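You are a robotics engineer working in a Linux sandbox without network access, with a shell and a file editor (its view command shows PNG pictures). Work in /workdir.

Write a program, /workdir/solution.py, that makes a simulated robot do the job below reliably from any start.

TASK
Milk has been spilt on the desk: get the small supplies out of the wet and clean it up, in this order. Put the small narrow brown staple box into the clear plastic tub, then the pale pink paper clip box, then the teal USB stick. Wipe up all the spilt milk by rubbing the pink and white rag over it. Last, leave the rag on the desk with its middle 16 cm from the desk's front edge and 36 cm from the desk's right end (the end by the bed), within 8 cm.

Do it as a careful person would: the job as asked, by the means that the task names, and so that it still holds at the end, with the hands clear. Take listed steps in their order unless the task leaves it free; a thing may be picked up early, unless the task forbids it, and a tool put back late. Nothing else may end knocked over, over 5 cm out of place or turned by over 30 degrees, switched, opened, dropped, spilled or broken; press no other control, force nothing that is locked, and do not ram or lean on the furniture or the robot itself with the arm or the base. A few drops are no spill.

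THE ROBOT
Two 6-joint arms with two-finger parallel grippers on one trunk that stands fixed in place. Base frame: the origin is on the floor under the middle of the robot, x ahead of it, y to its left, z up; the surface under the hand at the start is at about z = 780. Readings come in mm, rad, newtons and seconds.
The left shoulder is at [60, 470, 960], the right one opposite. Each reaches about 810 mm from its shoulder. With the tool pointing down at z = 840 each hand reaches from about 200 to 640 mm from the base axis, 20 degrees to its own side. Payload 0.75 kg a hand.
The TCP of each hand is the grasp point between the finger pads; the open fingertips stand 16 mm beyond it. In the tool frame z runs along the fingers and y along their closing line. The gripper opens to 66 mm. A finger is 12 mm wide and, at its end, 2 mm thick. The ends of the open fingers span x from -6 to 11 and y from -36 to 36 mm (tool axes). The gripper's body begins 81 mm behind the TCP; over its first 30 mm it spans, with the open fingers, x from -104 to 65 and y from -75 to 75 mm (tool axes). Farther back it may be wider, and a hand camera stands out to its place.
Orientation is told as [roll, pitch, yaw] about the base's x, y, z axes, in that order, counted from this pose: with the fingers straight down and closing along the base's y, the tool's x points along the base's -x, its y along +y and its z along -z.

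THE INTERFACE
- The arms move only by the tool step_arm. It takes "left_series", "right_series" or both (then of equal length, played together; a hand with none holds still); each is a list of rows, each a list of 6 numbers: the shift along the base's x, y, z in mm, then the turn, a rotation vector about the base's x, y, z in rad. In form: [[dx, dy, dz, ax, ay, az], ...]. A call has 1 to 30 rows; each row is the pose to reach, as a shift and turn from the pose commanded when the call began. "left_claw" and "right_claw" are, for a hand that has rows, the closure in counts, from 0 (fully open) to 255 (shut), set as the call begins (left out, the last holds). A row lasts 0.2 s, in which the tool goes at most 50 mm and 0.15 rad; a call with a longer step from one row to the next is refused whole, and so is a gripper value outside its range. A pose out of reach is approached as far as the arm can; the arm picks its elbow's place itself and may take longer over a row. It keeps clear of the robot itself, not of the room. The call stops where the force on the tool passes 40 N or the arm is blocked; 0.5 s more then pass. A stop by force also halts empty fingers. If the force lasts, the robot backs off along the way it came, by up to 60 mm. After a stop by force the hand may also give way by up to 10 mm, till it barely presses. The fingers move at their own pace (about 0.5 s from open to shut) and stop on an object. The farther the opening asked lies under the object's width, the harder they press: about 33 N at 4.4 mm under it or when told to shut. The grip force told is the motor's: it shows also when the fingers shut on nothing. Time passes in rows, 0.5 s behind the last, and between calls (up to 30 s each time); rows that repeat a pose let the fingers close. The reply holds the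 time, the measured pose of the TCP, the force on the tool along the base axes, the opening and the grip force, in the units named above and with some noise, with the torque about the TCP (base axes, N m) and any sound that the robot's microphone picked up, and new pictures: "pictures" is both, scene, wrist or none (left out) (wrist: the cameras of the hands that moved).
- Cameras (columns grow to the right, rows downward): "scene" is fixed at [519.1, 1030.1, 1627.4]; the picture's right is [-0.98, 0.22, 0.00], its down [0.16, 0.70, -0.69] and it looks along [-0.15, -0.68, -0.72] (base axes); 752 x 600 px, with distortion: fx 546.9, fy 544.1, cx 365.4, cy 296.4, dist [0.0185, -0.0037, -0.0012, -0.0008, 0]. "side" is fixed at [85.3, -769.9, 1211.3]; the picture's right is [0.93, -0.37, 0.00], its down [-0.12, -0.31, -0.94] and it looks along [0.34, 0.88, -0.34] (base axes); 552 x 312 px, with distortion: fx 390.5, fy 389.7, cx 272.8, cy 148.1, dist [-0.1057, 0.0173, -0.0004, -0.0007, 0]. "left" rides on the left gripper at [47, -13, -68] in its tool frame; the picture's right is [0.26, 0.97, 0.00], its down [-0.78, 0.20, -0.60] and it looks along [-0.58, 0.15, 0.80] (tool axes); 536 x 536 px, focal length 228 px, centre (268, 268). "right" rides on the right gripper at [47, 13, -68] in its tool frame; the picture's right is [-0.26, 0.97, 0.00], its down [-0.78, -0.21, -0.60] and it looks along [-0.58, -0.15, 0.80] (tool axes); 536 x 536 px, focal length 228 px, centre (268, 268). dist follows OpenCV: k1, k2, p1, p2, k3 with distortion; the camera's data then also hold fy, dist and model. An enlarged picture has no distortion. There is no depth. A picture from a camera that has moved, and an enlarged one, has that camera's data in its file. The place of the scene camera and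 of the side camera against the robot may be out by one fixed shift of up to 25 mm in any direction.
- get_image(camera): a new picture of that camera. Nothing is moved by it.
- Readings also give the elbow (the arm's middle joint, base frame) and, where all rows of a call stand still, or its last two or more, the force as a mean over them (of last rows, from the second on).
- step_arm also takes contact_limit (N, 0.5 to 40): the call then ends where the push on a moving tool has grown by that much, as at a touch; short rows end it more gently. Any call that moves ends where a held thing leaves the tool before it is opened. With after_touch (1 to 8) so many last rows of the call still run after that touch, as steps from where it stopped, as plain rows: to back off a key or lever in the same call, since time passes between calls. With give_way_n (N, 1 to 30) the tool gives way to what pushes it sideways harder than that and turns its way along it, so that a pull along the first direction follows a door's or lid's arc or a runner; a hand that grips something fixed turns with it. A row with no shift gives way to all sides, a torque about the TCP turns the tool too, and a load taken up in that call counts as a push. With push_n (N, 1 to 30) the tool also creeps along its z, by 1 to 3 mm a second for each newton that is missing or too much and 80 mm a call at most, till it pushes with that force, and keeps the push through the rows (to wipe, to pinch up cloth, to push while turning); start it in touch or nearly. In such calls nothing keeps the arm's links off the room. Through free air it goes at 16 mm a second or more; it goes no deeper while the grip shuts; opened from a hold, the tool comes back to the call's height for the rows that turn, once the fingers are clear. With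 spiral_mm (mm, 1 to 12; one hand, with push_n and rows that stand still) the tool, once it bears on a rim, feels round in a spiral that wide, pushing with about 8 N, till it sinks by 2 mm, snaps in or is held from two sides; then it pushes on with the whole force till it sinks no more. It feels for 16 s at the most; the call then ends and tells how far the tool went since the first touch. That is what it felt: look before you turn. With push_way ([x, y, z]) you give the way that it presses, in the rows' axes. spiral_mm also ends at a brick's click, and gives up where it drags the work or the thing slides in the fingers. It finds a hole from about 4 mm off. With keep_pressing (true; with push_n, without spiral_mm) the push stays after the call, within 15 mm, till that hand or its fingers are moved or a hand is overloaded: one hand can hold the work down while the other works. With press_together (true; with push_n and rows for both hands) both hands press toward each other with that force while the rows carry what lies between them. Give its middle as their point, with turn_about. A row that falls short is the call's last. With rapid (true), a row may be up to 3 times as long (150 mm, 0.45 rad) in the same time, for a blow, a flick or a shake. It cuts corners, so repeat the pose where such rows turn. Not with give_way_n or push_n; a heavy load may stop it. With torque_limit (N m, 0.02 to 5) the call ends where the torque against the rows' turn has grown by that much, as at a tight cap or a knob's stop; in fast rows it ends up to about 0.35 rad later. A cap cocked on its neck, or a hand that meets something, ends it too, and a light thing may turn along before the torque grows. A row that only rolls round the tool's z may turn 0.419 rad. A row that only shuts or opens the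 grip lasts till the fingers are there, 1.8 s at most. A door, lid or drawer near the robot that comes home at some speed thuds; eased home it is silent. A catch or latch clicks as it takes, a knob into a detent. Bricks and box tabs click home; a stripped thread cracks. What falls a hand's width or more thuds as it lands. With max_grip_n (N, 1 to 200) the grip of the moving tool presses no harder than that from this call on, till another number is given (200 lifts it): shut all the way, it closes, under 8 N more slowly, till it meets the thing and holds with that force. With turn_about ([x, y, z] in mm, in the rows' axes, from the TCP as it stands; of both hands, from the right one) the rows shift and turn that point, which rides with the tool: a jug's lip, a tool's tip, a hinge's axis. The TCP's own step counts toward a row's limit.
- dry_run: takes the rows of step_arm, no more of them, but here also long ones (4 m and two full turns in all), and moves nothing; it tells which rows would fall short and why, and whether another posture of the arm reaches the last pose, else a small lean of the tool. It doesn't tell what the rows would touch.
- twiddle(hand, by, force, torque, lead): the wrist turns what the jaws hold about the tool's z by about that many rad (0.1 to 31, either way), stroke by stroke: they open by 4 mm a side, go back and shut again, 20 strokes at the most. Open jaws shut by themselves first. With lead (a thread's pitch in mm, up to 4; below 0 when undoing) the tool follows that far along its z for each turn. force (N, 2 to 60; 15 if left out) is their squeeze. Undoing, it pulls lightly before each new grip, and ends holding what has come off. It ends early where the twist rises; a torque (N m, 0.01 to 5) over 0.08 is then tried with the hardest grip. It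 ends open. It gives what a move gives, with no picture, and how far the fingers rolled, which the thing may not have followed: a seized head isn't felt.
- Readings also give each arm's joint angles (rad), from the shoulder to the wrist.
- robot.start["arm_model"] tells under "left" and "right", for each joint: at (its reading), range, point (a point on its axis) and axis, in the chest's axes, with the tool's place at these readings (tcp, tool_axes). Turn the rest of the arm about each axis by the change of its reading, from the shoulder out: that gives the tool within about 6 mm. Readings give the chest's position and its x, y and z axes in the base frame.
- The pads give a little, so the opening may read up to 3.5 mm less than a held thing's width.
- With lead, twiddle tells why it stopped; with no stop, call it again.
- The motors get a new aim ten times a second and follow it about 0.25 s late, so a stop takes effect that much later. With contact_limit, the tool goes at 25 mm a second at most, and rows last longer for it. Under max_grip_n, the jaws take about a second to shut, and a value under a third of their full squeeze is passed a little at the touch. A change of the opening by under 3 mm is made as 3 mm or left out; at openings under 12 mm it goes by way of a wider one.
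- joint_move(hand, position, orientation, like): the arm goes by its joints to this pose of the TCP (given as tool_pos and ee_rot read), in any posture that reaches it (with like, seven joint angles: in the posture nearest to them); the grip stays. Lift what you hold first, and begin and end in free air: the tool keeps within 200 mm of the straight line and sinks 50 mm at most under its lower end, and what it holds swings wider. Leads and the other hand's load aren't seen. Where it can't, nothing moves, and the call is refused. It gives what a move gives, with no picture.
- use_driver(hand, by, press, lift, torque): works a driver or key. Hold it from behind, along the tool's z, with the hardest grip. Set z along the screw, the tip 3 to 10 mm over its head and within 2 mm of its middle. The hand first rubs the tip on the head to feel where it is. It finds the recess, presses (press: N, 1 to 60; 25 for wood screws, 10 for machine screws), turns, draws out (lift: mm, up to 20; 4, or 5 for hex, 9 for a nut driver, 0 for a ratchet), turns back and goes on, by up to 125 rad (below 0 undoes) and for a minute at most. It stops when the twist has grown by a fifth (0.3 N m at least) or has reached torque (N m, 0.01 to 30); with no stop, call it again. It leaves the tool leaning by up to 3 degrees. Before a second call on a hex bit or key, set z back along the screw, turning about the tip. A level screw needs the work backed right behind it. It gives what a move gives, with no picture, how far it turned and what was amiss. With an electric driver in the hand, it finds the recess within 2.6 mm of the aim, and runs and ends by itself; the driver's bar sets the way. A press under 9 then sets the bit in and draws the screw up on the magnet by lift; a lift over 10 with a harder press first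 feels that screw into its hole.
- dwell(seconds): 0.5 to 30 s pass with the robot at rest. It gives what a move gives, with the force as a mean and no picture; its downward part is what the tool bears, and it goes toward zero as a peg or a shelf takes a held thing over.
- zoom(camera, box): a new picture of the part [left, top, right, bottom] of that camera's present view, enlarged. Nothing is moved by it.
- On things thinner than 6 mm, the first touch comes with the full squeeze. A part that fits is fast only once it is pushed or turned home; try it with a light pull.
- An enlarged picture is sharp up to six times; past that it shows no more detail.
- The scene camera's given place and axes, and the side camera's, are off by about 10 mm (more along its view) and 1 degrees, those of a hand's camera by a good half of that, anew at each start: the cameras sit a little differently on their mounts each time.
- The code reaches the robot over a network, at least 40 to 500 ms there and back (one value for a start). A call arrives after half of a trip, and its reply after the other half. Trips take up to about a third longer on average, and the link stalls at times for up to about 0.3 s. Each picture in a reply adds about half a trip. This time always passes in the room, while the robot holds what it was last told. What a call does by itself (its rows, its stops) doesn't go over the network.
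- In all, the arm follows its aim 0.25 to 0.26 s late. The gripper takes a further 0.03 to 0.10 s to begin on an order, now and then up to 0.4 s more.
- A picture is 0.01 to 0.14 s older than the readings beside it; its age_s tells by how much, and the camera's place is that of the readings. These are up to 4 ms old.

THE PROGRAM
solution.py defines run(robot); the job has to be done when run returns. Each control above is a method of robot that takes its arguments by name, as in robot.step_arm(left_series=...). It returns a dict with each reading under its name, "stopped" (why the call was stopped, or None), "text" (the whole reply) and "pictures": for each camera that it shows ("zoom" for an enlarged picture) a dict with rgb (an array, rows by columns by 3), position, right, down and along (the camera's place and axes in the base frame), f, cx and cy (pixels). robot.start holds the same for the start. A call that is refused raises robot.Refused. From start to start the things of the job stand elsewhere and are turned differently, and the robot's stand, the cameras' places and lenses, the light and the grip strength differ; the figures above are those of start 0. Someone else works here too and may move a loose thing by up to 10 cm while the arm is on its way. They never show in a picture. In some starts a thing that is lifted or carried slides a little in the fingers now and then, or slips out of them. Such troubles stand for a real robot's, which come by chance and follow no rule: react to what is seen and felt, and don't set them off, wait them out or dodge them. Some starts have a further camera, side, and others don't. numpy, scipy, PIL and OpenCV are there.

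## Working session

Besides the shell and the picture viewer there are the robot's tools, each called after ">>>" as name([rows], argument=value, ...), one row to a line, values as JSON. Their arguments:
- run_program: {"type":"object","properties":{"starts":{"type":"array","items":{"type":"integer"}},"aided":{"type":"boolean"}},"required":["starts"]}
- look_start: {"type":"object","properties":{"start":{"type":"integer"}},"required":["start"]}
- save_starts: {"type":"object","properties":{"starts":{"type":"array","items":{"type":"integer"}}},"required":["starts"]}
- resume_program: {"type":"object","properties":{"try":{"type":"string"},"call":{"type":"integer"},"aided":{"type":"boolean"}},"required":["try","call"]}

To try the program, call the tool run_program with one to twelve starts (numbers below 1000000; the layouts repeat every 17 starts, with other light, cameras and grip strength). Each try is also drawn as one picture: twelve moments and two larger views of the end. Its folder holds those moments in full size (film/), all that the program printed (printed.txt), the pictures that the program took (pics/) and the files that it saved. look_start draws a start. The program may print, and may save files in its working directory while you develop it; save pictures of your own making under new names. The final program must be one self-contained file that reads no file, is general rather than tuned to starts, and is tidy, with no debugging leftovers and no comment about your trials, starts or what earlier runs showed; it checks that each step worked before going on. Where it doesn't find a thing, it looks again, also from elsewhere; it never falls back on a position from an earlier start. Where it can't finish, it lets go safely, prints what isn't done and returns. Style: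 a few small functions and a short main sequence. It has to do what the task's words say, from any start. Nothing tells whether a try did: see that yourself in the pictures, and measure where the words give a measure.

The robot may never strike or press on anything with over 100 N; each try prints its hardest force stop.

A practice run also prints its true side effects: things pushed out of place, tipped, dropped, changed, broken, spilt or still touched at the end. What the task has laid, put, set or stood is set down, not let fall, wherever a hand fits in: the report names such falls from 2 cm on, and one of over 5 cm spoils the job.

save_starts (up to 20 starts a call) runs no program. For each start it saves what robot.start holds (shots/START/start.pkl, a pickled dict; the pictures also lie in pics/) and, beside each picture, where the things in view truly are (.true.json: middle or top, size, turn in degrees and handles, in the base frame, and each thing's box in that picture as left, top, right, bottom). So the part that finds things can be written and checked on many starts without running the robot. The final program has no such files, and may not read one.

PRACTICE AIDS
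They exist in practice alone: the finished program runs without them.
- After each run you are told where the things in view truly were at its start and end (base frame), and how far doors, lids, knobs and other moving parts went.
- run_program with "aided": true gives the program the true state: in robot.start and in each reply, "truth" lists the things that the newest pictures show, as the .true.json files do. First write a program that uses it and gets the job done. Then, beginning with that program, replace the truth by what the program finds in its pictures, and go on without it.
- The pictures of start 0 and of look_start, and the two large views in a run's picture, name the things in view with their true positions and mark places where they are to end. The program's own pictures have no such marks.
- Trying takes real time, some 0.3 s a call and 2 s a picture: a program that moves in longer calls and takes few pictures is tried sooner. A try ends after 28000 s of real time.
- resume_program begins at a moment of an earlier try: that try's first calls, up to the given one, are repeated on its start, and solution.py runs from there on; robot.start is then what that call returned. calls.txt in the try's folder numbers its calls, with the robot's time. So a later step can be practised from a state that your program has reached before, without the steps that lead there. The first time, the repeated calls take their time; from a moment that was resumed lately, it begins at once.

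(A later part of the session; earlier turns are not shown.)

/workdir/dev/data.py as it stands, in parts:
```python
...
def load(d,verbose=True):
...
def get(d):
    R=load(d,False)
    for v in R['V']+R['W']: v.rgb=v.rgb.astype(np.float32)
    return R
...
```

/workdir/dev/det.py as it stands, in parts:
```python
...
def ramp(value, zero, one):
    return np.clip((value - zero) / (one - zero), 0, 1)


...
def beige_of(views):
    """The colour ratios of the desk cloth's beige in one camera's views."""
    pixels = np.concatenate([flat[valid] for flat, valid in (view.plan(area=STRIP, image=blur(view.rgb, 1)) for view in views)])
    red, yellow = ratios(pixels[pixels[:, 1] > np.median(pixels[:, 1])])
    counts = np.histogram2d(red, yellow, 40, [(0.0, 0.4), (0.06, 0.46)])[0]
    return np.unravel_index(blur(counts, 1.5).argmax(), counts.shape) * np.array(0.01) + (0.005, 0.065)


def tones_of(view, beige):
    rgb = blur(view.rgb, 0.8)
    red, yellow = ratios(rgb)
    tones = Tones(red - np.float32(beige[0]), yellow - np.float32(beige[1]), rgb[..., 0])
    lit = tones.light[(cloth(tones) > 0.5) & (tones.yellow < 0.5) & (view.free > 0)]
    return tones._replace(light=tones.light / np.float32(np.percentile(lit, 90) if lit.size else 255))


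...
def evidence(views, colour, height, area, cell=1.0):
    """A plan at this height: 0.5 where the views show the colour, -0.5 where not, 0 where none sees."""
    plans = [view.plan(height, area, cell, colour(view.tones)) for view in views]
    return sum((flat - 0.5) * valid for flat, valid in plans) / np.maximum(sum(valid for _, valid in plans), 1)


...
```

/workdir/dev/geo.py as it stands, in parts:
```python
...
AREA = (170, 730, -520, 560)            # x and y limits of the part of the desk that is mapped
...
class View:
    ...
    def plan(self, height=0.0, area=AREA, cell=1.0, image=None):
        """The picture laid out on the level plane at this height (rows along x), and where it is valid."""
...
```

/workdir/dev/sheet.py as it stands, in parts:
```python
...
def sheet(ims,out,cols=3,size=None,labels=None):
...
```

```bash
cd /workdir; cat dev/det.py; echo ------; cat dev/data.py; echo ------; cat dev/base1.py; echo -----; cat solution.py | tail -40; echo ----; cat dev/t5.py
```

```text
from collections import namedtuple
from geo import *

# ---------------------------------------------------------------- finding things by colour and outline

Tones = namedtuple("Tones", "red yellow light")             # red and yellow are zero for the cloth's beige
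Thing = namedtuple("Thing", "name colour sizes")            # sizes: length, width, height as it may lie
Spot = namedtuple("Spot", "place yaw size score")           # yaw: the direction of its length


def ramp(value, zero, one):
    return np.clip((value - zero) / (one - zero), 0, 1)


def ratios(rgb):
    logs = np.log(rgb + 4)
    return logs[..., 0] - logs[..., 1], logs[..., 1] - logs[..., 2]


def beige_of(views):
    """The colour ratios of the desk cloth's beige in one camera's views."""
    pixels = np.concatenate([flat[valid] for flat, valid in (view.plan(area=STRIP, image=blur(view.rgb, 1)) for view in views)])
    red, yellow = ratios(pixels[pixels[:, 1] > np.median(pixels[:, 1])])
    counts = np.histogram2d(red, yellow, 40, [(0.0, 0.4), (0.06, 0.46)])[0]
    return np.unravel_index(blur(counts, 1.5).argmax(), counts.shape) * np.array(0.01) + (0.005, 0.065)


def tones_of(view, beige):
    rgb = blur(view.rgb, 0.8)
    red, yellow = ratios(rgb)
    tones = Tones(red - np.float32(beige[0]), yellow - np.float32(beige[1]), rgb[..., 0])
    lit = tones.light[(cloth(tones) > 0.5) & (tones.yellow < 0.5) & (view.free > 0)]
    return tones._replace(light=tones.light / np.float32(np.percentile(lit, 90) if lit.size else 255))


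def cloth(t):
    return ramp(t.red, -0.09, -0.04) * ramp(t.yellow + 0.25 * np.minimum(t.red, 0.25), -0.10, -0.04)


def tan(t):
    return (ramp(t.yellow, 0.04, 0.09) * ramp(t.yellow, 0.33, 0.26) * ramp(t.red - 0.4 * t.yellow, 0.08, 0.04)
            * ramp(t.red - 0.4 * t.yellow, -0.09, -0.04) * ramp(t.light, 0.1, 0.6))


def pale_pink(t):
    return ramp(t.yellow, -0.14, -0.21) * ramp(t.red, -0.10, -0.06) * ramp(t.red, 0.12, 0.05) * ramp(t.light, 0.45, 0.9)


def teal(t):
    return ramp(t.red, -0.5, -0.8) * ramp(t.yellow, -0.3, -0.2)


def lilac(t):
    return ramp(t.yellow, -0.04, -0.16) * ramp(t.red, -0.10, -0.05) * ramp(t.red, 0.3, 0.2)


STRIP = (230, 530, -380, 500)
STAPLES = Thing("staple box", tan, ((62, 15, 26), (62, 26, 15)))
CLIPS = Thing("paper clip box", pale_pink, ((58, 40, 22), (58, 22, 40)))
STICK = Thing("USB stick", teal, ((40, 18, 8),))
TUB = Thing("tub", lilac, ((160, 110, 60),))


def evidence(views, colour, height, area, cell=1.0):
    """A plan at this height: 0.5 where the views show the colour, -0.5 where not, 0 where none sees."""
    plans = [view.plan(height, area, cell, colour(view.tones)) for view in views]
    return sum((flat - 0.5) * valid for flat, valid in plans) / np.maximum(sum(valid for _, valid in plans), 1)


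def stencil(size, yaw, shift, margin, cell):
    """Weights that compare a rectangle with the band around it."""
    half = int((np.hypot(*size[:2]) / 2 + margin + 4) / cell)
    x, y = np.mgrid[-half:half + 1, -half:half + 1] * cell - np.reshape(shift, (2, 1, 1))
    out = np.maximum(abs(x * np.cos(yaw) + y * np.sin(yaw)) - size[0] / 2, abs(y * np.cos(yaw) - x * np.sin(yaw)) - size[1] / 2)
    inside = ramp(out, cell, -cell) * ramp(out, -3 * margin - cell, -3 * margin + cell)
    band = ramp(out, -cell, cell) * ramp(out, margin + cell, margin - cell)
    return np.float32(inside / inside.sum() - band / band.sum())


def best_spot(views, colour, size, area):
    cell, margin = (2.0, 10) if size[0] > 100 else (1.0, 5)
    plan = evidence(views, colour, size[2], area, cell).astype(np.float32)
    peaks = [(*cv2.minMaxLoc(cv2.filter2D(plan, -1, stencil(size, yaw, (0, 0), margin, cell), borderType=cv2.BORDER_CONSTANT))[1::2], yaw)
             for yaw in np.radians(range(0, 180, 6))]
    _, (col, row), yaw = max(peaks)
    half = len(stencil(size, 0, (0, 0), margin, cell)) // 2
    patch = np.pad(plan, half)[row:row + 2 * half + 1, col:col + 2 * half + 1]
    fit = minimize(lambda q: -np.sum(patch * stencil(size, yaw + q[2] / 30, q[:2], margin, cell)), np.zeros(3), method="Nelder-Mead",
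                   options={"initial_simplex": np.vstack([np.zeros(3), np.eye(3)]), "xatol": 0.1})
    return Spot(np.array([row, col]) * cell + (area[0], area[2]) + fit.x[:2], yaw + fit.x[2] / 30, size, -fit.fun)
------
import pickle,glob,sys,time,os
sys.path.insert(0,'/workdir/dev')
from geo import *
from sheet import sheet
def tool(o,h): return pose_of(Rotation.from_euler('xyz',o[h+'_ee_rot']).as_matrix()@DOWN,o[h+'_tool_pos'])
def load(d,verbose=True):
    if os.path.exists(d+'/cache.pkl'): return pickle.load(open(d+'/cache.pkl','rb'))
    L=pickle.load(open(d+'/log.pkl','rb')); t=time.time()
    M={};V=[]
    for h in('left','right'):
        O=[o for n,k,o in L[:5] if h in o['pictures']]
        m0=np.linalg.inv(tool(O[1],h))@camera_pose(O[1]['pictures'][h])
        M[h]=fit_mount([o['pictures'][h] for o in O],m0)
        if verbose: print(h,(M[h]-m0)[:3,3].round(1),end=' ')
        for o in O[1:]:
            v=View(o['pictures'][h],tool(o,h)@M[h]); mask_fingers(v,M[h],66); v.hand=h; v.read=tool(o,h); v.truth=o['truth']; V.append(v)
    for n,k,o in L[5:7]:
        v=View(o['pictures']['zoom']); v.doubt=np.r_[[15.]*3,[.02]*3]; v.hand='scene'; v.read=v.pose; v.truth=o['truth']; V.append(v)
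    t1=time.time(); n=register(V); t2=time.time()
    mp=desk_map(V); t3=time.time()
    if verbose: print(d,n,'times',round(t1-t,1),round(t2-t1,1),round(t3-t2,1))
    W=[]
    for n,k,o in L[7:]:
        for h in('left','right'):
            if h in o.get('pictures',{}):
                v=View(o['pictures'][h],tool(o,h)@M[h]); mask_fingers(v,M[h],66); v.hand=h; v.read=tool(o,h); v.truth=o['truth']
                t=time.time(); v.n=register([v],[mp],40); v.t=time.time()-t; W.append(v)
    if verbose:
      for v in V+W:
        s=step_between(v.read,v.pose@np.linalg.inv(M[v.hand]) if v.hand!='scene' else v.pose)
        print('  ',v.hand,v.read[:3,3].round(),s[:3].round(1),np.degrees(s[3:]).round(1),getattr(v,'n',''),round(getattr(v,'t',0),2))
    T={}
    for n,k,o in L[:7]:
        for t in o['truth']: T[t['name']]=t
    for v in V+W: v.rgb=v.rgb.astype(np.uint8)
    R=dict(M=M,V=V,W=W,map=mp,T=T); pickle.dump(R,open(d+'/cache.pkl','wb')); return R
def get(d):
    R=load(d,False)
    for v in R['V']+R['W']: v.rgb=v.rgb.astype(np.float32)
    return R
if __name__=='__main__':
    for i,d in enumerate(sys.argv[1:]):
        if os.path.exists(d+'/cache.pkl'): os.remove(d+'/cache.pkl')
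        load(d)
------
import numpy as np, pickle, time
from scipy.spatial.transform import Rotation as Rot
LOG=[]
class H:
    def __init__(s,robot):
        s.r=robot; s.last=robot.start; LOG.append(('start',{},robot.start))
        s.cmd={h:s.pose(h) for h in ('left','right')}
        s.T={}
        s.note(robot.start)
    def note(s,o):
        for t in o.get('truth',[]) or []: s.T[t['name']]=t
    def call(s,name,**k):
        o=getattr(s.r,name)(**k); LOG.append((name,k,o)); s.note(o)
        if 'left_tool_pos' in o: s.last=o
        return o
    def pose(s,h): return np.array(s.last[h+'_tool_pos']), Rot.from_euler('xyz',s.last[h+'_ee_rot'])
    def go(s,h,p,R=None,step=35,hold=1,**k):
        p0,R0=s.cmd[h]; R=R0 if R is None else R
        d=np.array(p)-p0; w=(R*R0.inv()).as_rotvec()
        n=int(max(1,np.ceil(np.linalg.norm(d)/step),np.ceil(np.linalg.norm(w)/0.12)))
        rows=[list(map(float,np.r_[d,w]*i/n)) for i in range(1,n+1)]; rows+= [rows[-1]]*hold
        o=s.call('step_arm',**{h+'_series':rows},**k)
        p1,R1=s.pose(h); s.cmd[h]=(np.array(p,float),R)
        if o['stopped'] or 'push_n' in k: s.cmd[h]=(p1,R)
        print(h,'to',np.round(p),'err',np.round(p1-p,1),np.round(np.degrees((R1*R.inv()).as_rotvec()),1),'F',o[h+'_force'],'w',o[h+'_width'],o[h+'_finger_force'],o['stopped'],o['time_s'],extra(o))
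        return o
    def zoom(s,P,cam='scene',half=75):
        c=s.r.start['pictures'][cam]; d=np.array(P)-c['position']; z=d@c['along']
        u=c['cx']+c['f']*(d@c['right'])/z; v=c['cy']+c['f']*(d@c['down'])/z
        return s.call('zoom',camera=cam,box=[int(u-half*1.25),int(v-half),int(u+half*1.25),int(v+half)])
def extra(o):
    return [l for l in o['text'].split('\n') if not l.startswith(('left_','right_','chest','time_s','left joints','right joints'))]
def E(r,p,y): return Rot.from_euler('xyz',[r,p,y],degrees=True)
-----
    def zoom(s,P,cam='scene',half=75):
        c=s.r.start['pictures'][cam]; d=np.array(P)-c['position']; z=d@c['along']
        u=c['cx']+c['f']*(d@c['right'])/z; v=c['cy']+c['f']*(d@c['down'])/z
        return s.call('zoom',camera=cam,box=[int(u-half*1.25),int(v-half),int(u+half*1.25),int(v+half)])
def extra(o):
    return [l for l in o['text'].split('\n') if not l.startswith(('left_','right_','chest','time_s','left joints','right joints'))]
def E(r,p,y): return Rot.from_euler('xyz',[r,p,y],degrees=True)
def both(h,L,R,**k):
    out={}
    ds={}
    for hand,(p,Rr) in (('left',L),('right',R)):
        p0,R0=h.cmd[hand]; ds[hand]=np.r_[np.array(p)-p0,(Rr*R0.inv()).as_rotvec()]; h.cmd[hand]=(np.array(p,float),Rr)
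    n=int(max(max(np.linalg.norm(d[:3])/45,np.linalg.norm(d[3:])/.14) for d in ds.values()))+1
    o=h.call('step_arm',**{hand+'_series':[list(map(float,d*min(i,n)/n)) for i in range(1,n+3)] for hand,d in ds.items()},**k)
    print('both',[np.round(h.pose(x)[0]-h.cmd[x][0]) for x in ds],o['stopped'],extra(o))
SH={'left':np.array([60,470]),'right':np.array([60,-470])}
def run(robot):
    h=H(robot)
    both(h,([300,130,1070],E(0,0,0)),([300,-130,1070],E(0,0,0)),pictures='wrist')
    both(h,([440,170,1050],E(0,0,0)),([440,-130,1050],E(0,0,0)),pictures='wrist')
    both(h,([430,370,1070],E(0,0,0)),([500,-330,1050],E(0,0,0)),pictures='wrist')
    both(h,([300,380,1070],E(0,0,0)),([300,-350,1070],E(0,0,0)),pictures='wrist')
    c=robot.start['pictures']['scene']
    for box in (((220,560),(-150,450)),((220,700),(-450,0))):
        P=np.array([[x,y,780] for x in box[0] for y in box[1]])-c['position']; z=P@c['along']
        u=c['cx']+c['f']*(P@c['right'])/z; v=c['cy']+c['f']*(P@c['down'])/z
        h.call('zoom',camera='scene',box=[int(max(0,u.min())),int(max(0,v.min())),int(min(752,u.max())),int(min(600,v.max()))])
    t=h.T['clear tub']['centre']
    h.go('left',[t[0]+50,t[1],1000],E(0,0,0),pictures='wrist',step=45,hold=2)
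    for name,off in (('staple box',0),('paper clip box',90),('usb stick',0)):
        t=h.T[name]; p=np.array(t['centre'][:2])
        hand='left' if np.linalg.norm(p-SH['left'])<570 else 'right'
        d=p-SH[hand]; nat=np.degrees(np.arctan2(d[1],d[0]))
        yaw=(t['yaw']+off-nat+90)%180-90+nat
        h.go(hand,[*p,920],E(0,0,yaw),pictures='wrist',step=45,hold=2)
        h.go(hand,[*p,860],E(0,0,yaw),pictures='wrist',step=45,hold=2)
        print(name,t['centre'],h.T[name]['centre'])
        h.go(hand,[*p,940],E(0,0,yaw),step=45)
        h.go(hand,[300,300 if hand=='left' else -300,1000],E(0,0,0),step=45)
    pickle.dump(LOG,open('log.pkl','wb'))
----
import sys; sys.path.insert(0,'/workdir/dev')
from data import *
from det import *
import det
NM={'staple box':(STAPLES,0),'paper clip box':(CLIPS,90),'usb stick':(STICK,0),'clear tub':(TUB,90)}
A=(190,620,-250,560)
def test(views,T,n,area=A):
    th,off=NM[n]; t=T[n]
    s=best_spot(views,th.colour,th.sizes[0],area)
    # runner-up with the truth blanked
    ev=det.evidence
    def blank(v,c,h,a,cell=1.):
        p=ev(v,c,h,a,cell); x,y=np.ogrid[:p.shape[0],:p.shape[1]]
        p[np.hypot(x*cell+a[0]-t['centre'][0],y*cell+a[2]-t['centre'][1])<np.hypot(*th.sizes[0][:2])/2+8]=-.5; return p
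    det.evidence=blank; s2=best_spot(views,th.colour,th.sizes[0],area); det.evidence=ev
    return '%s %s %3.0f s%.2f/%.2f'%(n[:3],np.round(s.place-t['centre'][:2]).astype(int),(np.degrees(s.yaw)-t['yaw']-off+90)%180-90,s.score,s2.score)
if __name__=='__main__':
  for d in sorted(glob.glob('runs/005_*')):
    R=get(d); V=[v for v in R['V'] if v.hand!='scene']
    B={h:beige_of([v for v in V if v.hand==h]) for h in('left','right')}
    for v in V+R['W']: v.tones=tones_of(v,B[v.hand])
    t=time.time()
    print(d[-2:],' | '.join(test(V,R['T'],n) for n in NM),round(time.time()-t,1))
    out=[]
    for v,n in zip(R['W'],['clear tub']+[n for n in list(NM)[:3] for k in(0,1)]):
        T=dict(R['T']); T.update({t['name']:t for t in v.truth}); c=T[n]['centre']
        out.append(test([v],T,n,(c[0]-150,c[0]+150,c[1]-150,c[1]+150)))
    print('     ',' | '.join(out))
```

View /workdir/start0/pics/000_scene.png

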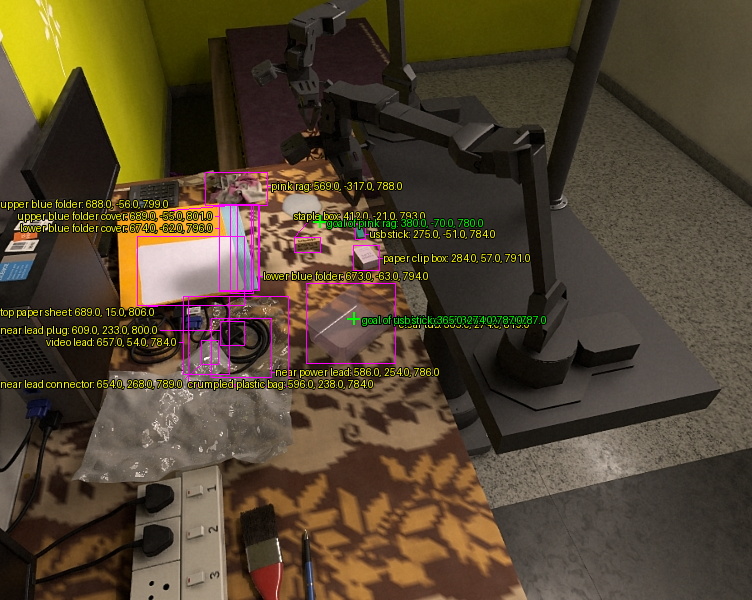

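```bash
cd /workdir; ls runs/* | head -100; ls view; cat dev/sheet.py; cat shots/100/pics/*left*.true.json | head -c 3000
```

```text
runs/002_start0:
calls.txt
film
film.png
log.pkl
pics
printed.txt
solution.py

runs/003_start2:
calls.txt
film
film.png
log.pkl
pics
printed.txt
solution.py

runs/004_start2:
calls.txt
film
film.png
log.pkl
pics
printed.txt
solution.py

runs/005_start17:
cache.pkl
calls.txt
film
film.png
log.pkl
pics
printed.txt
solution.py

runs/005_start18:
cache.pkl
calls.txt
film
film.png
log.pkl
pics
printed.txt
solution.py

runs/005_start19:
cache.pkl
calls.txt
film
film.png
log.pkl
pics
printed.txt
solution.py

runs/005_start20:
cache.pkl
calls.txt
film
film.png
log.pkl
pics
printed.txt
solution.py

runs/005_start21:
cache.pkl
calls.txt
film
film.png
log.pkl
pics
printed.txt
solution.py

runs/005_start22:
cache.pkl
calls.txt
film
film.png
log.pkl
pics
printed.txt
solution.py
a.png
b.png
scene_a.png
scene_b.png
side.png
wrist_a.png
wrist_b.png
import sys,cv2,numpy as np,os
def sheet(ims,out,cols=3,size=None,labels=None):
    if size is None: size=(ims[0].shape[1],ims[0].shape[0])
    L=[]
    for k,im in enumerate(ims):
        if im.ndim==2: im=cv2.cvtColor(im,cv2.COLOR_GRAY2BGR)
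        s=min(size[0]/im.shape[1],size[1]/im.shape[0])
        im=cv2.resize(im,None,fx=s,fy=s,interpolation=cv2.INTER_AREA if s<1 else cv2.INTER_CUBIC) if s!=1 else im
        c=np.zeros((size[1],size[0],3),np.uint8); im=im[:size[1],:size[0]]; c[:im.shape[0],:im.shape[1]]=im
        if labels: cv2.putText(c,str(labels[k]),(4,16),0,0.5,(0,255,255),1)
        L.append(c)
    while len(L)%cols: L.append(L[0]*0)
    cv2.imwrite(out,np.vstack([np.hstack(L[i:i+cols]) for i in range(0,len(L),cols)]))
if __name__=='__main__':
    out,cols,w,h=sys.argv[1],int(sys.argv[2]),int(sys.argv[3]),int(sys.argv[4])
    fs=sys.argv[5:]
    sheet([cv2.imread(f) for f in fs],out,cols,(w,h),[os.path.basename(f) for f in fs])
{"time_s": 0.0, "things": [{"name": "staple box", "centre": [431.0, 40.0, 793.0], "size": [62.0, 15.0, 26.0], "yaw": -20.0, "tilt": 0, "foot_top_z": [780.0, 806.0], "box": [190, 230, 216, 265]}, {"name": "clear tub", "centre": [301.0, 358.0, 810.0], "size": [110.0, 160.0, 60.0], "yaw": -94.0, "tilt": 0, "foot_top_z": [780.0, 840.0], "box": [355, 171, 493, 289]}, {"name": "paper clip box", "centre": [347.0, 73.0, 791.0], "size": [40.0, 58.0, 22.0], "yaw": -133.0, "tilt": 0, "foot_top_z": [780.0, 802.0], "box": [206, 185, 252, 229]}, {"name": "usb stick", "centre": [275.0, 49.0, 784.0], "size": [8.0, 18.0, 52.0], "yaw": -90.0, "tilt": 90, "foot_top_z": [780.0, 788.0], "box": [203, 144, 241, 166]}, {"name": "pink rag", "centre": [569.0, -217.0, 788.0], "corners": [[646.0, -292.0, 785.0], [647.0, -140.0, 781.0], [487.0, -151.0, 781.0], [523.0, -283.0, 793.0]], "top_z": 808.0, "own_corners": [[487.0, -151.0, 781.0], [535.0, -273.0, 781.0], [646.0, -292.0, 785.0], [647.0, -140.0, 781.0]], "lies_open": 0.46}, {"name": "front desk strip", "top": [355.0, 335.0, 780.0], "size": [1100.0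, 240.0], "yaw": -90.0}, {"name": "lower blue folder cover", "centre": [674.0, 38.0, 796.0], "handles": [[796.0, -54.0, 808.0]], "moves": "turns", "axis": [0.07, -1.0, 0.01], "pivot": [556.0, 29.0, 784.0], "now": -0.0, "shut_open": [0.0, 178.0], "box": [151, 288, 271, 311]}, {"name": "lower blue folder", "centre": [673.0, 37.0, 794.0], "size": [338.0, 240.0, 1.0], "yaw": -86.0, "tilt": 6, "foot_top_z": [780.0, 807.0], "box": [154, 287, 272, 306]}, {"name": "upper blue folder cover", "centre": [689.0, 45.0, 801.0], "handles": [[811.0, -46.0, 813.0]], "moves": "turns", "axis": [0.08, -1.0, 0.01], "pivot": [571.0, 35.0, 788.0], "now": -0.0, "shut_open": [0.0, 178.0], "box": [144, 295, 272, 321]}, {"name": "upper blue folder", "centre": [688.0, 44.0, 799.0], "size": [338.0, 240.0, 1.0], "yaw": -86.0, "tilt": 6, "foot_top_z": [785.0, 812.0], "box": [150, 293, 273, 314]}]}
```

```bash
cd /workdir; cat > dev/t6.py <<'E'
import pickle,glob,json,numpy as np
s=pickle.load(open('shots/0/start.pkl','rb'))
for h in('left','right'):
    m=s['arm_model'][h]
    print(h,{k:v for k,v in m.items() if k!='joints'} if isinstance(m,dict) else m)
    if isinstance(m,dict) and 'joints' in m:
        for j in m['joints']: print('  ',j)
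SH={'left':np.array([60,470,960.]),'right':np.array([60,-470,960.])}
def rect(t):
    L,W=(max(t['size'][:2]),min(t['size'][:2])) if t['name']!='usb stick' else (52,18)
    y=np.radians(t['yaw']+(90 if t['name'] in('clear tub','paper clip box') else 0)); u=np.array([np.cos(y),np.sin(y)]); v=np.array([-u[1],u[0]])
    g=np.linspace(-.5,.5,21)
    return np.array([t['centre'][:2]+a*L*u+b*W*v for a in g for b in(-.5,.5)]+[t['centre'][:2]+a*L*u+b*W*v for b in g for a in(-.5,.5)]),u
for n in range(17):
    T={}
    for f in glob.glob(f'shots/{n}/pics/*.true.json'):
        for t in json.load(open(f))['things']: T[t['name']]=t
    out=[]
    for nm in('staple box','paper clip box','usb stick'):
        if nm not in T: out.append(nm[:3]+' ?'); continue
        p=np.array(T[nm]['centre'][:2]); P,u=rect(T[nm]); r=[]
        for h in SH:
            uu=u if u@(p-SH[h][:2])>0 else -u
            ls=[l for l in range(0,45,5) if max(np.linalg.norm(np.r_[p-k*np.sin(np.radians(l))*uu,805+k*np.cos(np.radians(l))]-SH[h]) for k in(200,280))<592]
            r.append(ls[0] if ls else None)
        gap=min(np.linalg.norm(P[:,None]-rect(T[o])[0][None],axis=2).min() for o in('staple box','paper clip box','usb stick','clear tub') if o!=nm and o in T)
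        out.append(f'{nm[:3]} {p.astype(int)} lean{r} gap{gap:.0f}')
    print(n,' | '.join(out),'tub',T['clear tub']['centre'][:2],T['clear tub']['yaw'],'rag',T.get('pink rag',{}).get('centre'))
E
python3 dev/t6.py
```

```text
left {'at': [0.91385, 0.33214, 0.0, 1.23639, 0.00192, 1.58808, 0.91089], 'range': [[-3.05433, 3.05433], [-1.81514, 1.22173], [0.0, 0.0], [0.03491, 3.10669], [-3.05433, 3.05433], [-1.8326, 2.19911], [-3.05433, 3.05433]], 'point': [[60.0, 470.0, -48.0], [60.0, 470.0, 0.0], [60.0, 470.0, 0.0], [154.1, 347.9, 264.2], [276.3, 189.6, 264.6], [337.3, 110.4, 264.8], [336.2, 111.5, 160.1]], 'axis': [[0.0, 0.0, -1.0], [0.7919, 0.6107, 0.0], [0.0, 0.0, 0.0], [0.7919, 0.6107, 0.0], [-0.6107, 0.7919, -0.0022], [0.7919, 0.6107, -0.002], [0.0108, -0.0108, 0.9999]], 'slides': [False, False, False, False, False, False, False], 'tcp': [335.2, 112.5, 65.1], 'tool_axes': [[-0.9999, 0.0021, 0.01], [0.0023, 0.9999, 0.0107], [-0.01, 0.0108, -0.9999]]}
right {'at': [0.71192, 0.14539, 0.0, 1.49784, 0.00192, 1.50971, 0.70983], 'range': [[-3.05433, 3.05433], [-1.81514, 1.22173], [0.0, 0.0], [0.03491, 3.10669], [-3.05433, 3.05433], [-1.8326, 2.19911], [-3.05433, 3.05433]], 'point': [[60.0, -470.0, -48.1], [60.0, -470.0, 0.0], [60.0, -470.0, 0.0], [137.5, -403.1, 288.2], [288.5, -272.8, 273.7], [364.1, -207.6, 266.5], [363.0, -208.2, 161.7]], 'axis': [[0.0, 0.0, 1.0], [-0.6533, 0.7571, 0.0], [0.0, 0.0, 0.0], [-0.6533, 0.7571, 0.0], [0.7551, 0.6516, -0.0724], [-0.6532, 0.7572, 0.002], [-0.01, -0.006, -0.9999]], 'slides': [False, False, False, False, False, False, False], 'tcp': [362.1, -208.8, 66.7], 'tool_axes': [[-1.0, -0.0011, 0.0092], [-0.0012, 1.0, -0.006], [-0.0092, -0.006, -0.9999]]}
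0 sta [412 -21] lean[10, 0] gap85 | pap [284  57] lean[0, 0] gap49 | usb [275 -51] lean[0, 0] gap49 tub [365.0, 274.0] -57.0 rag [569.0, -317.0, 788.0]
1 sta [452 -63] lean[30, 0] gap139 | pap [380 120] lean[0, 25] gap106 | usb [275  -1] lean[0, 0] gap106 tub [351.0, 370.0] -6.0 rag [569.0, -267.0, 788.0]
2 sta [447 120] lean[0, 35] gap115 | pap [246 112] lean[0, 15] gap69 | usb [275  -1] lean[0, 0] gap69 tub [310.0, 304.0] -172.0 rag [569.0, -267.0, 788.0]
3 sta [357   2] lean[0, 0] gap41 | pap [323  90] lean[0, 15] gap41 | usb [275  -1] lean[0, 0] gap41 tub [309.0, 257.0] 89.0 rag [569.0, -267.0, 788.0]
4 sta [420 -24] lean[15, 0] gap75 | pap [420 126] lean[0, 35] gap84 | usb [325  -1] lean[0, 0] gap75 tub [387.0, 366.0] 101.0 rag [619.0, -267.0, 788.0]
5 sta [452 -22] lean[None, 5] gap66 | pap [334 -35] lean[0, 0] gap30 | usb [275  -1] lean[0, 0] gap30 tub [382.0, 189.0] -101.0 rag [569.0, -267.0, 788.0]
6 sta [453 -65] lean[None, 0] gap106 | pap [343  45] lean[0, 5] gap42 | usb [275  -1] lean[0, 0] gap42 tub [418.0, 359.0] 5.0 rag [569.0, -267.0, 788.0]
7 sta [403 170] lean[0, None] gap42 | pap [243 169] lean[0, 25] gap65 | usb [275  49] lean[0, 0] gap65 tub [359.0, 324.0] 49.0 rag [569.0, -217.0, 788.0]
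8 sta [412 -30] lean[15, 0] gap47 | pap [318  37] lean[0, 0] gap36 | usb [325 -51] lean[5, 0] gap36 tub [360.0, 196.0] -108.0 rag [619.0, -317.0, 788.0]
9 sta [409  92] lean[0, None] gap36 | pap [310  95] lean[0, 20] gap36 | usb [275  -1] lean[0, 0] gap44 tub [349.0, 266.0] 165.0 rag [569.0, -267.0, 788.0]
10 sta [480 -25] lean[None, 10] gap27 | pap [387 -21] lean[5, 0] gap27 | usb [275 -51] lean[0, 0] gap69 tub [273.0, 205.0] 1.0 rag [569.0, -317.0, 788.0]
11 sta [466  18] lean[None, 15] gap108 | pap [295 108] lean[0, 15] gap64 | usb [325  -1] lean[0, 0] gap64 tub [443.0, 341.0] -90.0 rag [619.0, -267.0, 788.0]
12 sta [431 -60] lean[40, 0] gap93 | pap [382  58] lean[0, 15] gap31 | usb [275  -1] lean[0, 0] gap74 tub [325.0, 196.0] -28.0 rag [569.0, -267.0, 788.0]
13 sta [442 -91] lean[30, 0] gap137 | pap [244  47] lean[0, 0] gap41 | usb [275 -51] lean[0, 0] gap41 tub [376.0, 297.0] -63.0 rag [569.0, -317.0, 788.0]
14 sta [516 -22] lean[30, None] gap106 | pap [480 134] lean[0, None] gap89 | usb [325  49] lean[0, 5] gap136 tub [355.0, 305.0] -95.0 rag [619.0, -217.0, 788.0]
15 sta [431  40] lean[0, None] gap25 | pap [347  73] lean[0, None] gap25 | usb [275  49] lean[0, 0] gap28 tub [301.0, 358.0] -94.0 rag [569.0, -217.0, 788.0]
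16 sta [456 -22] lean[25, 5] gap158 | pap [255 164] lean[0, 25] gap88 | usb [275  -1] lean[0, 0] gap107 tub [306.0, 330.0] -102.0 rag [569.0, -267.0, 788.0]
```

```bash
cd /workdir; cat > dev/t7.py <<'E'
import sys; sys.path.insert(0,'/workdir/dev')
from data import *
from det import *
ims=[]
for d in sorted(glob.glob('runs/005_*')):
    R=get(d); V=[v for v in R['V'] if v.hand!='scene']
    P=[v.plan() for v in V]
    S=np.array([np.where(m[...,None],f,np.nan) for f,m in P])
    im=np.nan_to_num(np.nanmedian(S,0))
    ims.append(np.clip(im*1.3,0,255).astype(np.uint8)[::-1,::-1,::-1].copy())
sheet(ims,'view/a.png',2,(810,420))
E
python3 dev/t7.py 2>&1 | grep -v -i warn
```

```text
  im=np.nan_to_num(np.nanmedian(S,0))
```

View /workdir/view/a.png

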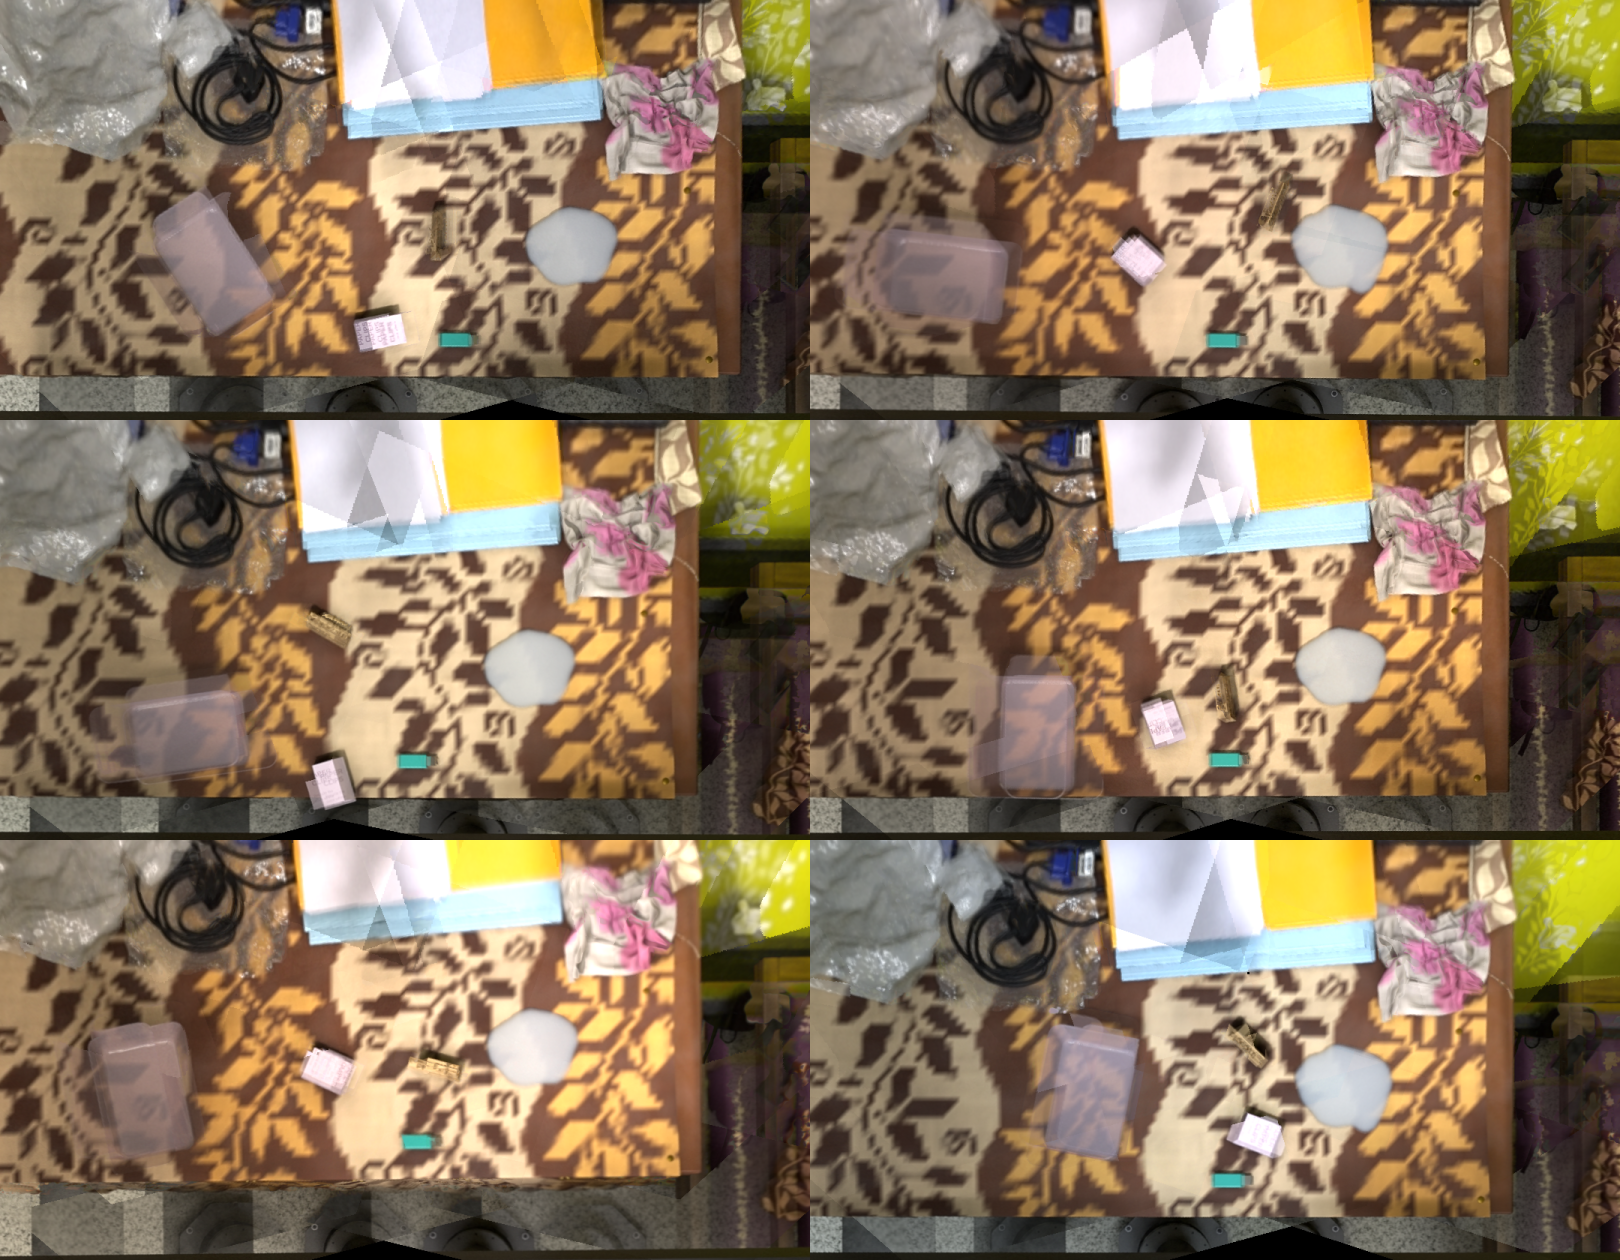

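```bash
cd /workdir; cat > dev/det2.py <<'E'
from det import *

def pink(t):
    return ramp(t.red, 0.15, 0.3) * ramp(t.yellow, -0.25, -0.4) * ramp(t.light, 0.1, 0.3)


def white(t):
    return ramp(t.yellow + t.red, -0.08, -0.16) * ramp(t.red, -0.32, -0.24) * ramp(t.light, 0.1, 0.3)


def pink_or_white(t):
    return np.maximum(pink(t), white(t))


def blobs(mask, least):
    count, labels, stats, _ = cv2.connectedComponentsWithStats(mask.astype(np.uint8))
    return [labels == k for k in range(1, count) if stats[k, cv2.CC_STAT_AREA] >= least]


def places_of(mask):
    return np.argwhere(mask) + (AREA[0], AREA[2])


def desk_corner(views):
    """x of the desk's front edge and y of its right end: where the cloth's colours begin."""
    def rise(profile):
        return np.convolve(profile, np.r_[[1] * 25, [-1] * 25], "valid").argmax() + 25

    top = evidence(views, cloth, 0, AREA)
    front = rise(top[:200, 250:650].mean(axis=1))
    return np.array([AREA[0] + front, AREA[2] + rise(top[front + 20:front + 220, :300].mean(axis=0))])
E
cat > dev/t8.py <<'E'
import sys; sys.path.insert(0,'/workdir/dev')
from data import *
from det2 import *
ims=[]
for d in sorted(glob.glob('runs/005_*')):
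    R=get(d); V=[v for v in R['V'] if v.hand!='scene']
    B={h:beige_of([v for v in V if v.hand==h]) for h in('left','right')}
    for v in V: v.tones=tones_of(v,B[v.hand])
    rag=R['T']['pink rag']['centre']
    print(d,desk_corner(V),'true',rag[0]-349,rag[1]-113)
    im=np.dstack([evidence(V,c,h,AREA)+.5 for c,h in((white,0),(cloth,0),(pink,10))])
    ims.append((im*255).astype(np.uint8)[::-1,::-1].copy())
sheet(ims,'view/a.png',2,(810,420))
E
python3 dev/t8.py 2>&1 | grep -v -i warn
```

```text
runs/005_start17 [ 226 -429] true 220.0 -430.0
runs/005_start18 [ 225 -377] true 220.0 -380.0
runs/005_start19 [ 223 -375] true 220.0 -380.0
runs/005_start20 [ 228 -374] true 220.0 -380.0
runs/005_start21 [ 263 -382] true 270.0 -380.0
runs/005_start22 [ 227 -379] true 220.0 -380.0
```

View /workdir/view/a.png

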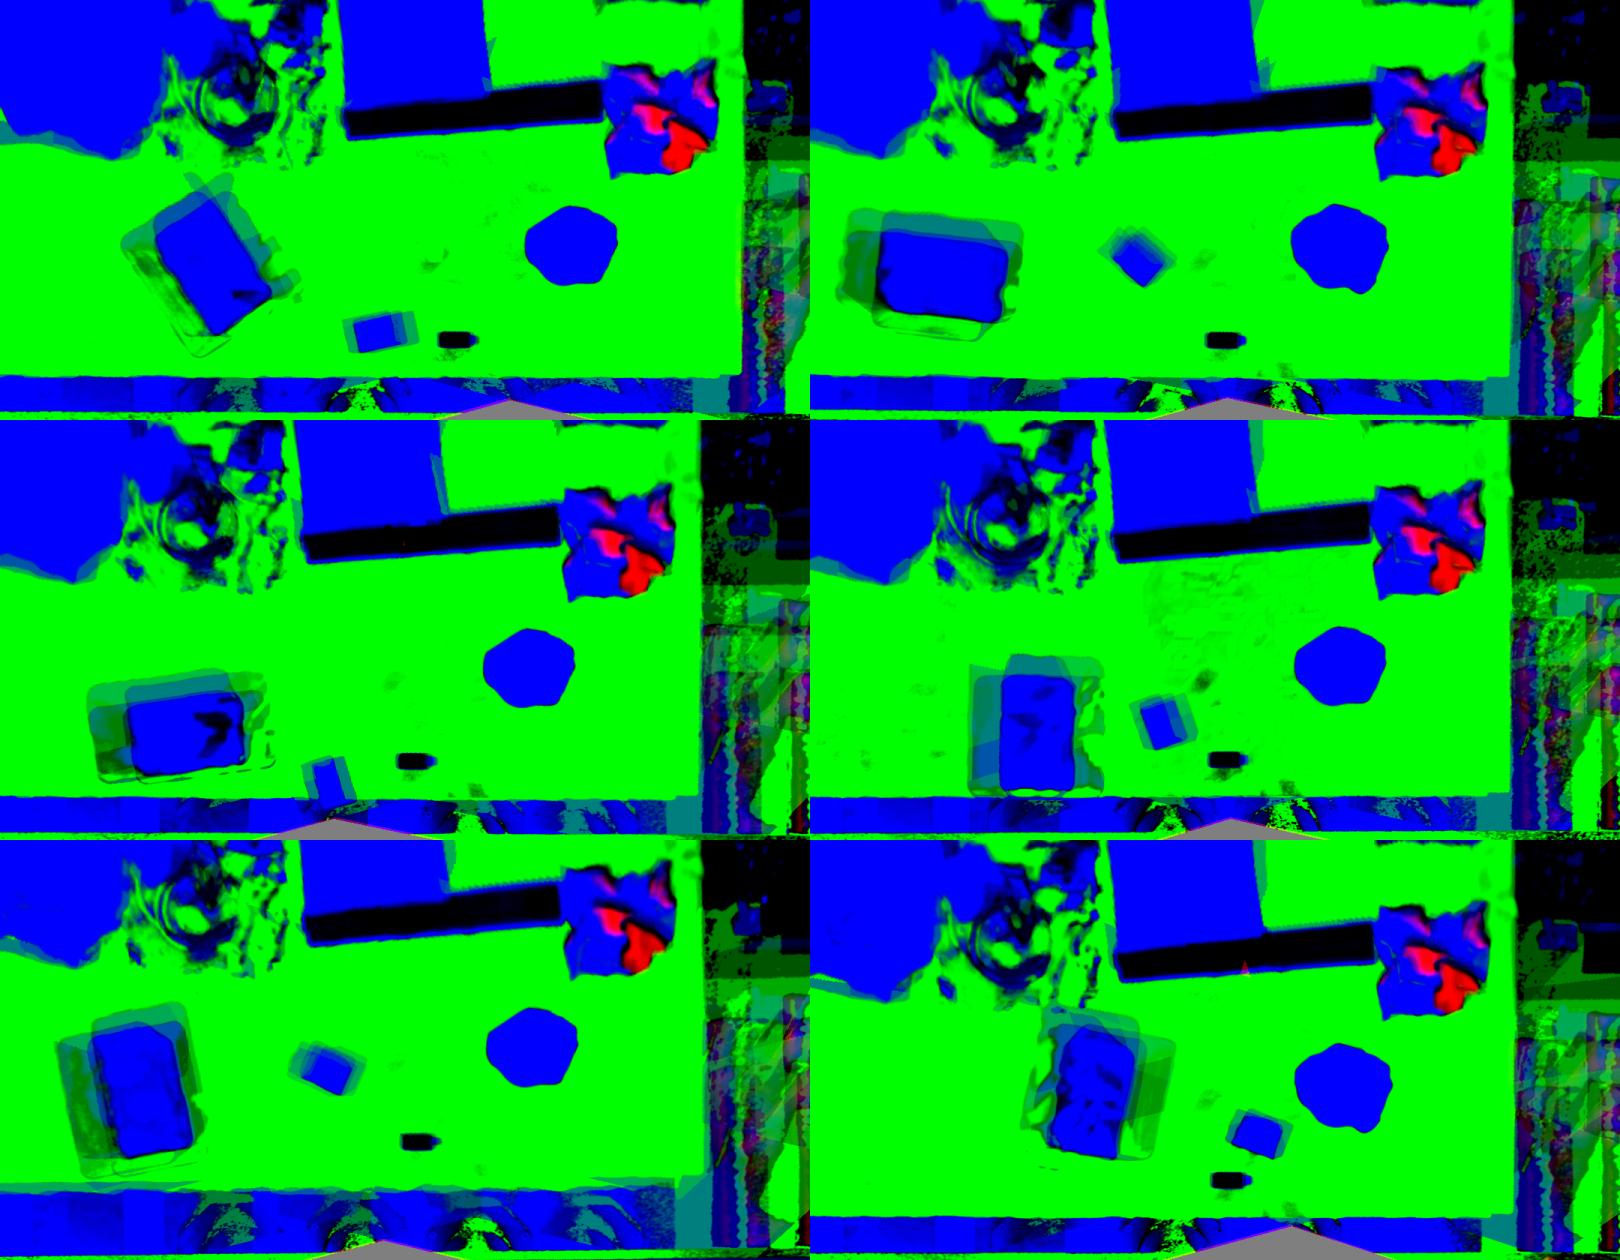

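```bash
cd /workdir; python3 - <<'E'
import pickle
L=pickle.load(open('runs/005_start17/log.pkl','rb'))
print(list(L[0][2].keys())); print(list(L[1][2].keys())); print(list(L[5][2].keys())); print(L[1][2]['text']); print({k:v for k,v in L[1][2]['pictures']['left'].items() if k!='rgb'})
L=pickle.load(open('runs/004_start2/log.pkl','rb'))
for n,k,o in L:
    kk={a:(b if 'series' not in a else (len(b),[round(x,1) for x in b[-1][:3]])) for a,b in k.items()}
    print(n,kk,o.get('right_tool_pos'),o.get('right_width'),o.get('right_force'),o.get('time_s'),o.get('stopped'))
E
cat runs/004_start2/calls.txt | head -20; ls runs/004_start2/pics | head
```

```text
['stopped', 'text', 'time_s', 'left_tool_pos', 'left_ee_rot', 'left_force', 'left_moment', 'left_width', 'left_finger_force', 'left_joint angles', 'left_elbow', 'right_tool_pos', 'right_ee_rot', 'right_force', 'right_moment', 'right_width', 'right_finger_force', 'right_joint angles', 'right_elbow', 'chest position', 'chest axes', 'truth', 'pictures', 'arm_model']
['stopped', 'text', 'time_s', 'left_tool_pos', 'left_ee_rot', 'left_force', 'left_mean force', 'left_moment', 'left_width', 'left_finger_force', 'left_joint angles', 'left_elbow', 'right_tool_pos', 'right_ee_rot', 'right_force', 'right_mean force', 'right_moment', 'right_width', 'right_finger_force', 'right_joint angles', 'right_elbow', "left joints allow a turn about the tool's z of", "right joints allow a turn about the tool's z of", 'chest position', 'chest axes', 'truth', 'pictures']
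['stopped', 'text', '1.94 times; it has an f, cx and cy of its own', 'truth', 'pictures']
time_s: 2.0
left_tool_pos: [300.8, 128.3, 1064.0]
left_ee_rot: [0.01, 0.01, 0.0]
left_force: [10.7, -16.5, 6.1]
left_mean force: [11.76, -17.66, 7.15]
left_moment: [0.12, 0.1, -0.01]
left_width: 66.0
left_finger_force: 0.0
left_joint angles: [0.956, 0.215, 0.0, 1.279, 0.003, 1.663, 0.955]
left_elbow: [130.1, 370.0, 1240.0]
right_tool_pos: [300.5, -132.1, 1073.2]
right_ee_rot: [0.004, -0.009, 0.0]
right_force: [-9.0, -14.4, -8.9]
right_mean force: [-9.11, -12.87, -8.58]
right_moment: [0.37, -0.12, 0.06]
right_width: 66.0
right_finger_force: 0.0
right_joint angles: [0.955, 0.188, 0.0, 1.285, -0.005, 1.662, 0.953]
right_elbow: [126.0, -376.1, 1244.0]
left joints allow a turn about the tool's z of: [4.014, -2.094]
right joints allow a turn about the tool's z of: [2.094, -4.014]
chest position: [0.0, -0.1, 960.0]
chest axes: [[1.0, 0.0, 0.0], [0.0, 1.0, 0.0], [0.0, 0.0, 1.0]]
{'position': array([ 255.3,  115.1, 1131.7]), 'right': array([-0.2559,  0.9666,  0.013 ]), 'down': array([0.7822, 0.1991, 0.5903]), 'along': array([ 0.5681,  0.1612, -0.807 ]), 'f': 227.6, 'cx': 268.0, 'cy': 268.0, 'age_s': 0.021}
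start {} [363.5, -276.7, 941.2] 3.4 [-1.9, -0.1, -9.7] 33.9 None
get_image {'camera': 'scene'} None None None None None
step_arm {'left_series': (10, [0.3, -301.0, -1.7])} [364.4, -276.6, 942.4] 3.4 [0.8, 0.6, -8.5] 37.0 None
step_arm {'right_series': (5, [91.5, 26.7, -41.2])} [453.9, -250.8, 909.9] 3.4 [-14.7, -8.0, -0.3] 38.7 None
step_arm {'right_series': (6, [0.0, 0.0, -85.0])} [458.5, -248.7, 829.2] 3.4 [4.9, 1.3, 6.4] 40.6 None
step_arm {'right_series': (8, [0.0, 0.0, 0.0]), 'push_n': 5} [459.0, -248.3, 805.5] 3.4 [3.9, 2.9, 5.8] 42.9 None
step_arm {'right_series': (30, [-74.0, 138.3, 0]), 'push_n': 5} [387.0, -114.8, 796.7] 3.4 [-10.2, -14.2, 9.0] 49.6 None
step_arm {'right_series': (24, [-60.0, 40.0, 0]), 'push_n': 5} [327.6, -74.1, 796.4] 3.4 [-8.4, -15.6, 8.9] 55.1 None
zoom {'camera': 'scene', 'box': [137, 310, 325, 460]} None None None None None
step_arm {'right_series': (6, [0.0, 0.0, 163.6])} [323.3, -72.6, 934.0] 3.4 [-1.1, -1.4, -8.1] 57.4 None
step_arm {'right_series': (8, [75.0, -260.0, 20.0]), 'pictures': 'wrist'} [402.5, -328.5, 967.0] 3.4 [14.7, 7.3, 0.2] 59.7 None
zoom {'camera': 'scene', 'box': [137, 310, 325, 460]} None None None None None
get_image {'camera': 'left'} None None None None None
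step_arm {'right_series': (6, [55.0, 80.0, -80.0])} [451.6, -252.0, 892.8] 3.4 [-14.4, -8.4, 0.6] 62.3 None
step_arm {'right_series': (6, [0.0, 0.0, -85.0])} [455.3, -249.3, 813.5] 3.4 [4.0, 0.5, 4.7] 64.2 None
step_arm {'right_series': (8, [0.0, 0.0, 0.0]), 'push_n': 5} [457.4, -248.0, 799.3] 3.4 [3.0, 1.4, 11.3] 66.5 None
step_arm {'right_series': (30, [-72.4, 138.0, 0]), 'push_n': 5} [385.2, -115.6, 798.6] 3.4 [-10.0, -15.2, 7.3] 73.2 None
step_arm {'right_series': (24, [-60.0, 40.0, 0]), 'push_n': 5} [325.9, -75.8, 798.4] 3.4 [-8.5, -16.2, 9.5] 78.7 None
zoom {'camera': 'scene', 'box': [137, 310, 325, 460]} None None None None None
step_arm {'right_series': (6, [0.0, 0.0, 161.6])} [322.2, -74.1, 934.8] 3.4 [-0.6, -2.6, -9.0] 80.9 None
step_arm {'right_series': (8, [75.0, -260.0, 20.0]), 'pictures': 'wrist'} [400.5, -328.7, 968.3] 3.4 [14.0, 6.8, 0.7] 83.2 None
zoom {'camera': 'scene', 'box': [137, 310, 325, 460]} None None None None None
get_image {'camera': 'left'} None None None None None
1 2.6 s step_arm
2 5.4 s step_arm
3 6.8 s step_arm
4 10.2 s step_arm
5 10.5 s zoom
6 14.5 s step_arm
7 14.8 s zoom
8 17.6 s step_arm
9 17.9 s zoom
10 21.1 s step_arm
11 23.5 s step_arm
12 23.8 s zoom
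13 27.3 s step_arm
14 27.6 s zoom
15 30.8 s step_arm
16 31.1 s zoom
17 33.9 s step_arm
18 34.1 s get_image
19 37.0 s step_arm
20 38.7 s step_arm
023_right.json
023_right.png
024_scene.json
024_scene.png
034_zoom.json
034_zoom.png
036_right.json
036_right.png
037_zoom.json
037_zoom.png
```

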